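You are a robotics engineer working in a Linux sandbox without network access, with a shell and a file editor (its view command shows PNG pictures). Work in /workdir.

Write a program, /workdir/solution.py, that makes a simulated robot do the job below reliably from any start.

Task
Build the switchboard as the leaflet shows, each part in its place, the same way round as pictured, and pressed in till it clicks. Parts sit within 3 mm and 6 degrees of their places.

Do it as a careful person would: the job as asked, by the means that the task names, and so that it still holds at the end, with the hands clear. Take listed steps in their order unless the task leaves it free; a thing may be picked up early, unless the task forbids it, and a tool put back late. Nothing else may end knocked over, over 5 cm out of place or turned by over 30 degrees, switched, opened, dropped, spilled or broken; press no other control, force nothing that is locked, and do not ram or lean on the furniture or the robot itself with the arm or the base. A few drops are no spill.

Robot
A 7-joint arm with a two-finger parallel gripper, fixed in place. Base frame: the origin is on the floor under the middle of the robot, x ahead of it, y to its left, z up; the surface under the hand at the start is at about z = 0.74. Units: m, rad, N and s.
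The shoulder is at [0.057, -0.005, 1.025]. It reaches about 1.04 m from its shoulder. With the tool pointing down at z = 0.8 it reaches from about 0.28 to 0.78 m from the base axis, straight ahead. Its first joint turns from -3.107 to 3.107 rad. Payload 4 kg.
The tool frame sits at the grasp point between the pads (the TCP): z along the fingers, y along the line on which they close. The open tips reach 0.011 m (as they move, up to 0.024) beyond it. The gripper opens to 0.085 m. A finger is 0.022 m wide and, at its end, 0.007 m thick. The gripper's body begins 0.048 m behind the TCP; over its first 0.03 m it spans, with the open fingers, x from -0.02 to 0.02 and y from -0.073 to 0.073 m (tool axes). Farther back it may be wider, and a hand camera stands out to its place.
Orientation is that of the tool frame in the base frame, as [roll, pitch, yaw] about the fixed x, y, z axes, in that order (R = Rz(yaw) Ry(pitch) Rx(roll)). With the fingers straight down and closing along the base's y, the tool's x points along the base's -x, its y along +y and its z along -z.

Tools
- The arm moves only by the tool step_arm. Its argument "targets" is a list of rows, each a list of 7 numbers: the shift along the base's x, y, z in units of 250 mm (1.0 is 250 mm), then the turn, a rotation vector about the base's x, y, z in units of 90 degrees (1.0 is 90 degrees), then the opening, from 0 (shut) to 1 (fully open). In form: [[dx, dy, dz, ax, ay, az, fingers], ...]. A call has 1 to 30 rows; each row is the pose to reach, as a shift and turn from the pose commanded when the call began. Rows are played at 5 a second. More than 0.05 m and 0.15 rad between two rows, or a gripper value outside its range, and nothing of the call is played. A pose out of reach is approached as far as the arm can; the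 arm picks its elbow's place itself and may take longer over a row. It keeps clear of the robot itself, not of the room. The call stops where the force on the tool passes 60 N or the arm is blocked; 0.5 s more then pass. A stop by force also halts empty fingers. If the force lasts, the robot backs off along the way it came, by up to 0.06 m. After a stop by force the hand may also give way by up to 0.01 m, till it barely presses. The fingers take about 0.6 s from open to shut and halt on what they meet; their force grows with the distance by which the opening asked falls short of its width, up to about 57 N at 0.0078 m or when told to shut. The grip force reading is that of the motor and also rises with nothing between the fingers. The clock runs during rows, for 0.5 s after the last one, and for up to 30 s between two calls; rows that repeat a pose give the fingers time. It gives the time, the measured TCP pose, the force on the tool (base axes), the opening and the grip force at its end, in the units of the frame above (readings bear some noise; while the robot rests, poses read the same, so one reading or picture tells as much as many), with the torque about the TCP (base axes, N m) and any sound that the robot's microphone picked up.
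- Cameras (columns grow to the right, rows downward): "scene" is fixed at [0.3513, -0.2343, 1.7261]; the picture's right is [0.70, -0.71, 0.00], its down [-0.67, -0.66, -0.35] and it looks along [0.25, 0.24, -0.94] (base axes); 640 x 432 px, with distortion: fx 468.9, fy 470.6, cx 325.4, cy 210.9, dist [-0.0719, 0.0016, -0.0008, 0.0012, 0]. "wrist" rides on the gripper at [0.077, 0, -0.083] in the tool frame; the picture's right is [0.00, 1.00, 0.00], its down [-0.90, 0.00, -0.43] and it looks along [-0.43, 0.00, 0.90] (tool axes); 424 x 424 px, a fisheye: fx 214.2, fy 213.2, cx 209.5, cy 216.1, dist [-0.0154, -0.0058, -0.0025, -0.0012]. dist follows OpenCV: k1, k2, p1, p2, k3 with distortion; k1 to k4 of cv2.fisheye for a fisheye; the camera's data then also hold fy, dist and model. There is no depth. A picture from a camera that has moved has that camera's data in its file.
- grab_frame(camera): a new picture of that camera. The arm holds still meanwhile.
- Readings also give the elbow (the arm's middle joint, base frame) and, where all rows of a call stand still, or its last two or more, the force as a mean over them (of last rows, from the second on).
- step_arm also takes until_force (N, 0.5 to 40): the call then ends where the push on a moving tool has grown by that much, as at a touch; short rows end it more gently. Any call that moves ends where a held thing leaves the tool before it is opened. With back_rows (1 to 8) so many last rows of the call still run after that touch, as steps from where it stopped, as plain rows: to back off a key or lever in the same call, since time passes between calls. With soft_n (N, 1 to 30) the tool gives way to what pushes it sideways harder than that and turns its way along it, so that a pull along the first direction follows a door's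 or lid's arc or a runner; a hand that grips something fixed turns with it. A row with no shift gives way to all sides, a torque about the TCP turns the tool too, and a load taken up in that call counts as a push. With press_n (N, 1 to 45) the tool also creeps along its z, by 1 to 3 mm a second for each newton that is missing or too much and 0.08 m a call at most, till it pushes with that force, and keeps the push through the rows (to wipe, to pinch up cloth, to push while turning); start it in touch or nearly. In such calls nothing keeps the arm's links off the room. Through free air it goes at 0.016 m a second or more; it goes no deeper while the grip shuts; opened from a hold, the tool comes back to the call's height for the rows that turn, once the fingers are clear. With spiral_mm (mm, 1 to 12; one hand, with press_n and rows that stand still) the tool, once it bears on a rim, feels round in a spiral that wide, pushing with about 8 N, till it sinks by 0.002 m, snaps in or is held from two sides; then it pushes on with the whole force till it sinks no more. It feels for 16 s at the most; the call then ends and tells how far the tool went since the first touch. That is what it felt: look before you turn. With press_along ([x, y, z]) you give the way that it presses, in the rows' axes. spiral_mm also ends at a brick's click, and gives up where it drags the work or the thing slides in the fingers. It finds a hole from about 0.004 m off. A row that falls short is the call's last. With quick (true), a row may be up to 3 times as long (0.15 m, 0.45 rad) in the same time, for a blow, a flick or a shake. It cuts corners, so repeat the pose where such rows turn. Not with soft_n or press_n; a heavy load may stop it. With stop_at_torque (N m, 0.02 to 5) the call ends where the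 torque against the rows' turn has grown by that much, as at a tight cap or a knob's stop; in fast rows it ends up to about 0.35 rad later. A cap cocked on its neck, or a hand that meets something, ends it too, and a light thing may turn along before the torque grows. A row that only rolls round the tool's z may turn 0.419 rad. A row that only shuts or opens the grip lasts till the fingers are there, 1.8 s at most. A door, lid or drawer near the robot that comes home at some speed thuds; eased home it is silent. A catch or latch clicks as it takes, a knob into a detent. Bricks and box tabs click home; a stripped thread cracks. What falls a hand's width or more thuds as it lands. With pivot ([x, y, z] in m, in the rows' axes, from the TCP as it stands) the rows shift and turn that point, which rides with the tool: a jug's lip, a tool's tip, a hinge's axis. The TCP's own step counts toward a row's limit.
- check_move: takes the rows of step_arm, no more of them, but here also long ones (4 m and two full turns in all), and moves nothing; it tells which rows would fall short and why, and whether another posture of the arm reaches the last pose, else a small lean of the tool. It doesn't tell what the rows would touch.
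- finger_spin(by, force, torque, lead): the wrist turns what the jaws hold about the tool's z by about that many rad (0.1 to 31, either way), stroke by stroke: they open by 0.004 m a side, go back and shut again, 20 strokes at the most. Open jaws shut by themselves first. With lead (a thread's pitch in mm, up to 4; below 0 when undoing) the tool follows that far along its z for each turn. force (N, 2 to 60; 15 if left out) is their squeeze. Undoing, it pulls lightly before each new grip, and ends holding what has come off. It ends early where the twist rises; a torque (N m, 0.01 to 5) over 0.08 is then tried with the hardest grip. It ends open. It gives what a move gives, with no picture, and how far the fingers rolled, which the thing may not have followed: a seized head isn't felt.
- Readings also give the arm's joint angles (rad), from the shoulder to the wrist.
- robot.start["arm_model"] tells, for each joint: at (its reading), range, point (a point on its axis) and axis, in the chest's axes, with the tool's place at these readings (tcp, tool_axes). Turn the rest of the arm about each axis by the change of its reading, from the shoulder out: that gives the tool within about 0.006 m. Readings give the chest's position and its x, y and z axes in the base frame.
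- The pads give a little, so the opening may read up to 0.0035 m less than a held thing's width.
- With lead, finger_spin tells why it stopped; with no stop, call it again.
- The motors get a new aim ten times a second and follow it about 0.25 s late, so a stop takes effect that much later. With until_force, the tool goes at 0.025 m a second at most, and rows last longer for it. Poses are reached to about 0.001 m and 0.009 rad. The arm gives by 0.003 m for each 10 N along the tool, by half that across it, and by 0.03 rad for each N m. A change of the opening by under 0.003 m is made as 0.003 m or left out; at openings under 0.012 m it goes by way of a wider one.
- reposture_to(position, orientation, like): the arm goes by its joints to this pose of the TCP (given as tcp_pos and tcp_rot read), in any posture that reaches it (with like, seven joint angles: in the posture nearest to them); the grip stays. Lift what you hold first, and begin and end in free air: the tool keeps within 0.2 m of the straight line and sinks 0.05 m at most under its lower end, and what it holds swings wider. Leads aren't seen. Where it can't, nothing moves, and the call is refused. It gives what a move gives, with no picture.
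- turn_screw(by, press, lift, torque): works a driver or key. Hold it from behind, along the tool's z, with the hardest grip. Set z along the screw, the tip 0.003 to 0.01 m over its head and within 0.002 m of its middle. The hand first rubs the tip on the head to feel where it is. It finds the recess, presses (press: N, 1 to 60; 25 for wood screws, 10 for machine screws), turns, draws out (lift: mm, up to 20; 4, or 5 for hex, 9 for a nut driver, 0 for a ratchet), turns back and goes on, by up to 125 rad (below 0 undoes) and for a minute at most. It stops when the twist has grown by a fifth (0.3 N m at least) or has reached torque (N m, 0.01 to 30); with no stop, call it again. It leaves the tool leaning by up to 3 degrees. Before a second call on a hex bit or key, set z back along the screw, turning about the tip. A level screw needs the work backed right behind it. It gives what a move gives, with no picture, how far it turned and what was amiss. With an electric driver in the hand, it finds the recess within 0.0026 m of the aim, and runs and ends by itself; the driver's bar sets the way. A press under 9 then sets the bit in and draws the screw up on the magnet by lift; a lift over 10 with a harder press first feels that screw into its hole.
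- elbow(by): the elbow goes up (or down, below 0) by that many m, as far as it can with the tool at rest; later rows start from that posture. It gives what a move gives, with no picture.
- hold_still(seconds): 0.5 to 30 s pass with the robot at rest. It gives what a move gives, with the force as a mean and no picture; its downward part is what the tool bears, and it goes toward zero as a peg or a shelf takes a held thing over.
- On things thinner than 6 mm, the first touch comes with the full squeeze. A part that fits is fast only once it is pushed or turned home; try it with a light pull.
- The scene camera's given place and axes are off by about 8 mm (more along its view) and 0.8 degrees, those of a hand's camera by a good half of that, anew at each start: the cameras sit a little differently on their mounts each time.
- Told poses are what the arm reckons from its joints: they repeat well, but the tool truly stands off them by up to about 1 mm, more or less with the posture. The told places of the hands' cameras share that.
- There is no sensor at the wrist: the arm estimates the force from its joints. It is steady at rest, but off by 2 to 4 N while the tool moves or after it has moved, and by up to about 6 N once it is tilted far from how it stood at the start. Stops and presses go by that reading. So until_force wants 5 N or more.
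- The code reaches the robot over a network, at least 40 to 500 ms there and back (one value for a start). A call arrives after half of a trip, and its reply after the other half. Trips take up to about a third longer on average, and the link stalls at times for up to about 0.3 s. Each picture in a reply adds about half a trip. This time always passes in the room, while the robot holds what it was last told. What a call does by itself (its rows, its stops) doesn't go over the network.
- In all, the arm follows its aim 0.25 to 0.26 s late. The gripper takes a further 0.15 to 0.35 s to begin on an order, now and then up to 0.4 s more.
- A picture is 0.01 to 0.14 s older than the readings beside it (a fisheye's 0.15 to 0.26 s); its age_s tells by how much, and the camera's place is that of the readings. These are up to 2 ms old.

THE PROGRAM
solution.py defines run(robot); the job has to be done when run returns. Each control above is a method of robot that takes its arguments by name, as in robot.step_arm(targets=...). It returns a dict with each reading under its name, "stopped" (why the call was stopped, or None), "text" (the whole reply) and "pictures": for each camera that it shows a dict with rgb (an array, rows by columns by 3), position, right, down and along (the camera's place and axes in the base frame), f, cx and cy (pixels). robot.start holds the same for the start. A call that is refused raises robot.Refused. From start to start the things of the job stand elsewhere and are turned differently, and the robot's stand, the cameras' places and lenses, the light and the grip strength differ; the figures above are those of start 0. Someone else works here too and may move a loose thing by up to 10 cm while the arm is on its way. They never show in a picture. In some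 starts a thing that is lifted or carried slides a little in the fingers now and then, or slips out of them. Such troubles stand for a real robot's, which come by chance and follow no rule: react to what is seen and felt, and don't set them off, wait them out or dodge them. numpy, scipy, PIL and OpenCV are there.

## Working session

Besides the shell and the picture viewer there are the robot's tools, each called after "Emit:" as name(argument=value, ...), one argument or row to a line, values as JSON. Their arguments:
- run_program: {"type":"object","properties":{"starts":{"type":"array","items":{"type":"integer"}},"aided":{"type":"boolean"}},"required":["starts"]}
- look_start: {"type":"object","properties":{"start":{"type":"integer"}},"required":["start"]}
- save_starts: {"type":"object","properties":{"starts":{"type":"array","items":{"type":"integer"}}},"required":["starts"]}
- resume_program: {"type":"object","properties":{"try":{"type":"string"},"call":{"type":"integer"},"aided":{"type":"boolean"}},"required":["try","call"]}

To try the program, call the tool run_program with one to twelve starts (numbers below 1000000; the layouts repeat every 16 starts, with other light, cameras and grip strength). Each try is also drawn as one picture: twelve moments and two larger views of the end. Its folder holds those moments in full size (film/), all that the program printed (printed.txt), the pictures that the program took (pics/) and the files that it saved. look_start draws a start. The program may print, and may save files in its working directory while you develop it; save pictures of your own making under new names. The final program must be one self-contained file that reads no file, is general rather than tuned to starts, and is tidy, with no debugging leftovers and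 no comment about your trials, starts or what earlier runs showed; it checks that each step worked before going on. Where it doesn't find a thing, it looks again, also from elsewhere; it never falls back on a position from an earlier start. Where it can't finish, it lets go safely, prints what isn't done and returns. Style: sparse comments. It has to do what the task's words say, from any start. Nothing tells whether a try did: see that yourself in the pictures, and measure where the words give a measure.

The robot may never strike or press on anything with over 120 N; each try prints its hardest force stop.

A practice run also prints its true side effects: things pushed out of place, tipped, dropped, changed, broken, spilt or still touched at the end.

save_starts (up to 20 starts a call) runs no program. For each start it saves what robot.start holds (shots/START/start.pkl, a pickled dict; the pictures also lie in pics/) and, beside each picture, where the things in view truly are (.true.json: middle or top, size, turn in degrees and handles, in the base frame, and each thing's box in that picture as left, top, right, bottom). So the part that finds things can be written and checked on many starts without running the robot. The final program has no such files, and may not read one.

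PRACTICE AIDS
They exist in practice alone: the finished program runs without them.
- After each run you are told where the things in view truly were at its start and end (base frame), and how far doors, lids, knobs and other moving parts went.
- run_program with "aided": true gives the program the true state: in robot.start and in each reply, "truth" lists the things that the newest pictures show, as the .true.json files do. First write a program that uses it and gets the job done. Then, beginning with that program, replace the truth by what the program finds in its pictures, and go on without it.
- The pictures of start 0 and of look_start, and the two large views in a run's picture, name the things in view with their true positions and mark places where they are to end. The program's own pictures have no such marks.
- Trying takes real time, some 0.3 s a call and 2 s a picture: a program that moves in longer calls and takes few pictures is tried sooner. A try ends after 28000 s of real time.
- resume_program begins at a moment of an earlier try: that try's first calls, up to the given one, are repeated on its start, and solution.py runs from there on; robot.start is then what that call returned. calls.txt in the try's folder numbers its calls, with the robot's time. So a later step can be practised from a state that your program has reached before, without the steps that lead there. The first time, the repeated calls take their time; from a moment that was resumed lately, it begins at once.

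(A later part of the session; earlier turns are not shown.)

View /tmp/v2.png

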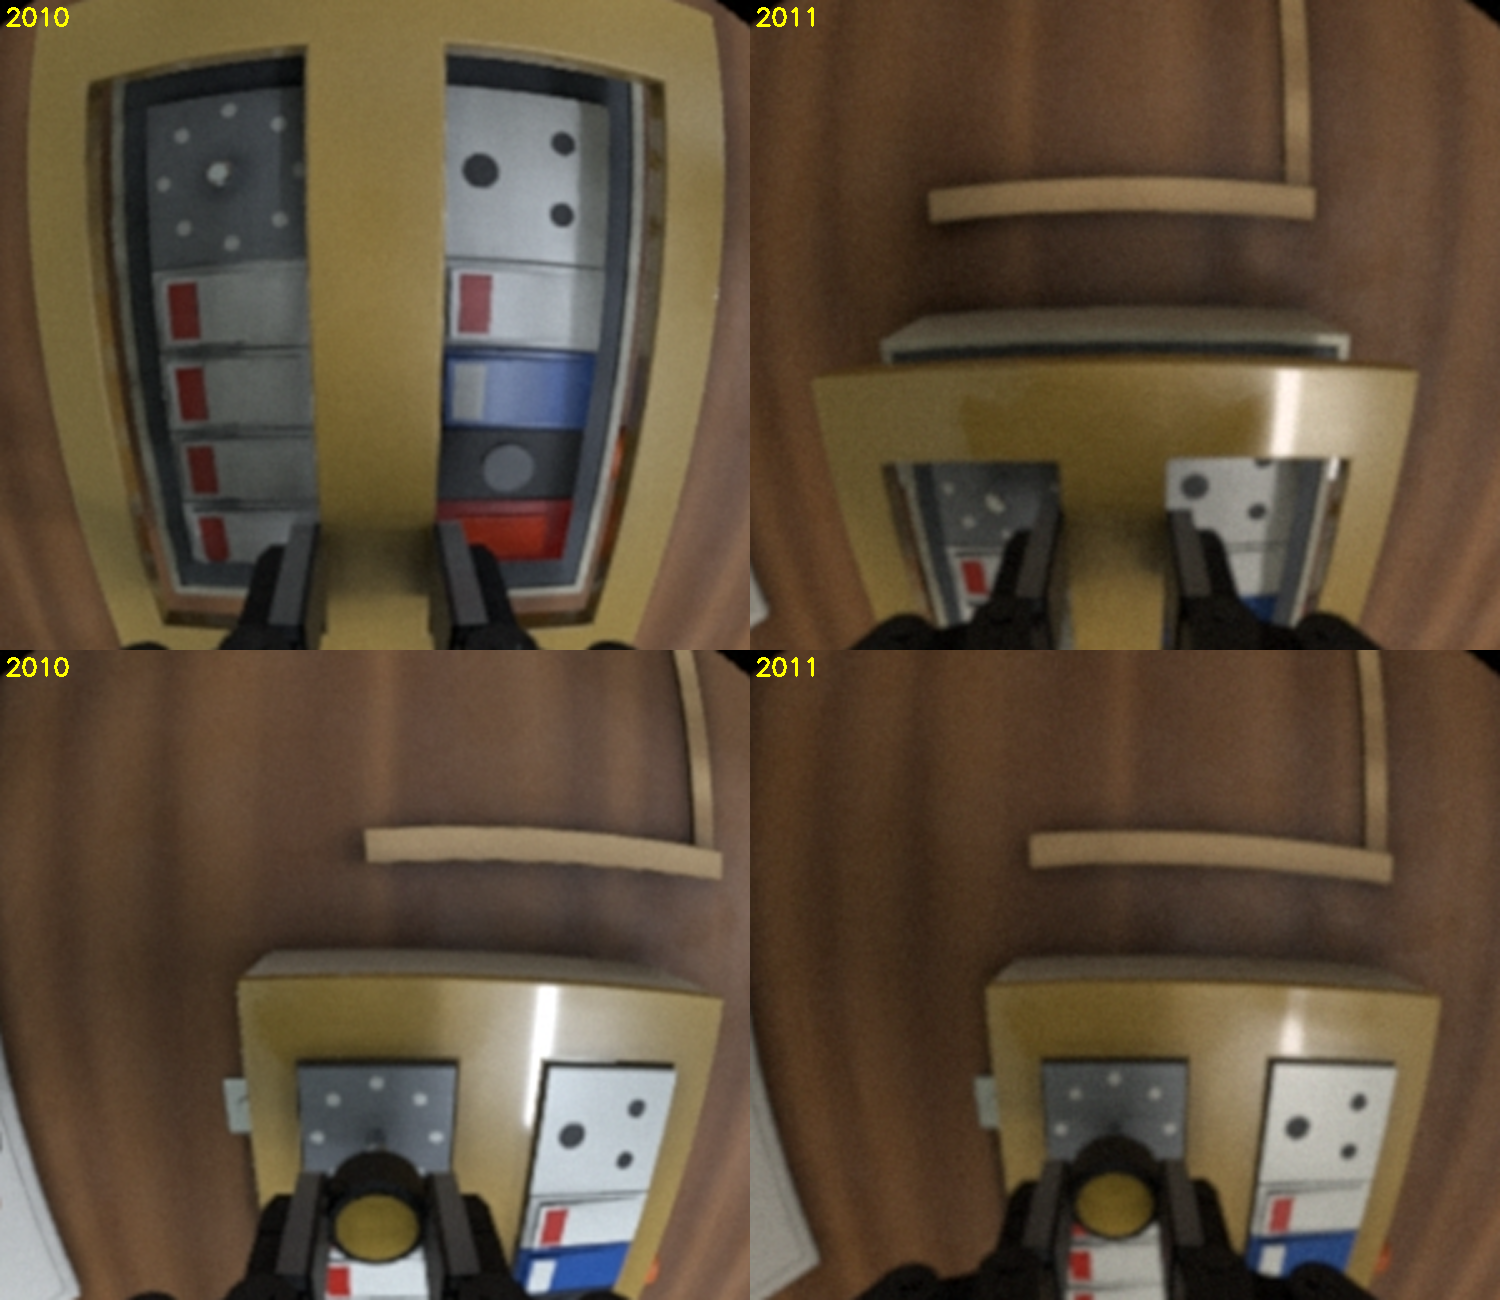

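```bash
cd /workdir && for r in runs/043_* runs/044_*; do cmp -s $r/solution.py solution.py && s=same || s=DIFF; echo "$r $s clicked=$(grep -c 'clicked in' $r/printed.txt) slips=$(grep -c 'left the fingers' $r/printed.txt) gripfail=$(grep -c 'grip on' $r/printed.txt) way=$(grep -c 'in the way' $r/printed.txt) pop=$(grep -c 'let go' $r/printed.txt) open=$(grep -c 'still be open' $r/printed.txt) notdone=$(grep -c 'not done' $r/printed.txt)"; done; python -m py_compile solution.py && grep -n -E "truth|open\(|pickle|imwrite" solution.py
```

```text
runs/043_start2000 same clicked=13 slips=0 gripfail=0 way=0 pop=0 open=0 notdone=0
runs/043_start2001 same clicked=13 slips=0 gripfail=0 way=0 pop=0 open=0 notdone=0
runs/043_start2002 same clicked=13 slips=0 gripfail=0 way=0 pop=0 open=0 notdone=0
runs/043_start2003 same clicked=13 slips=2 gripfail=0 way=1 pop=0 open=0 notdone=0
runs/043_start2004 same clicked=13 slips=2 gripfail=2 way=2 pop=1 open=0 notdone=0
runs/043_start2005 same clicked=13 slips=0 gripfail=0 way=0 pop=0 open=0 notdone=0
runs/043_start2006 same clicked=13 slips=4 gripfail=1 way=0 pop=0 open=0 notdone=0
runs/043_start2007 same clicked=13 slips=0 gripfail=1 way=0 pop=0 open=0 notdone=0
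runs/044_start2008 same clicked=13 slips=3 gripfail=0 way=0 pop=0 open=0 notdone=0
runs/044_start2009 same clicked=13 slips=4 gripfail=0 way=0 pop=0 open=0 notdone=0
runs/044_start2010 same clicked=13 slips=0 gripfail=0 way=0 pop=0 open=0 notdone=0
runs/044_start2011 same clicked=13 slips=0 gripfail=0 way=0 pop=0 open=0 notdone=0
runs/044_start2012 same clicked=13 slips=2 gripfail=0 way=0 pop=0 open=0 notdone=0
runs/044_start2013 same clicked=12 slips=1 gripfail=0 way=0 pop=0 open=0 notdone=1
runs/044_start2014 same clicked=13 slips=0 gripfail=0 way=0 pop=0 open=0 notdone=0
runs/044_start2015 same clicked=13 slips=0 gripfail=0 way=0 pop=0 open=0 notdone=0
```

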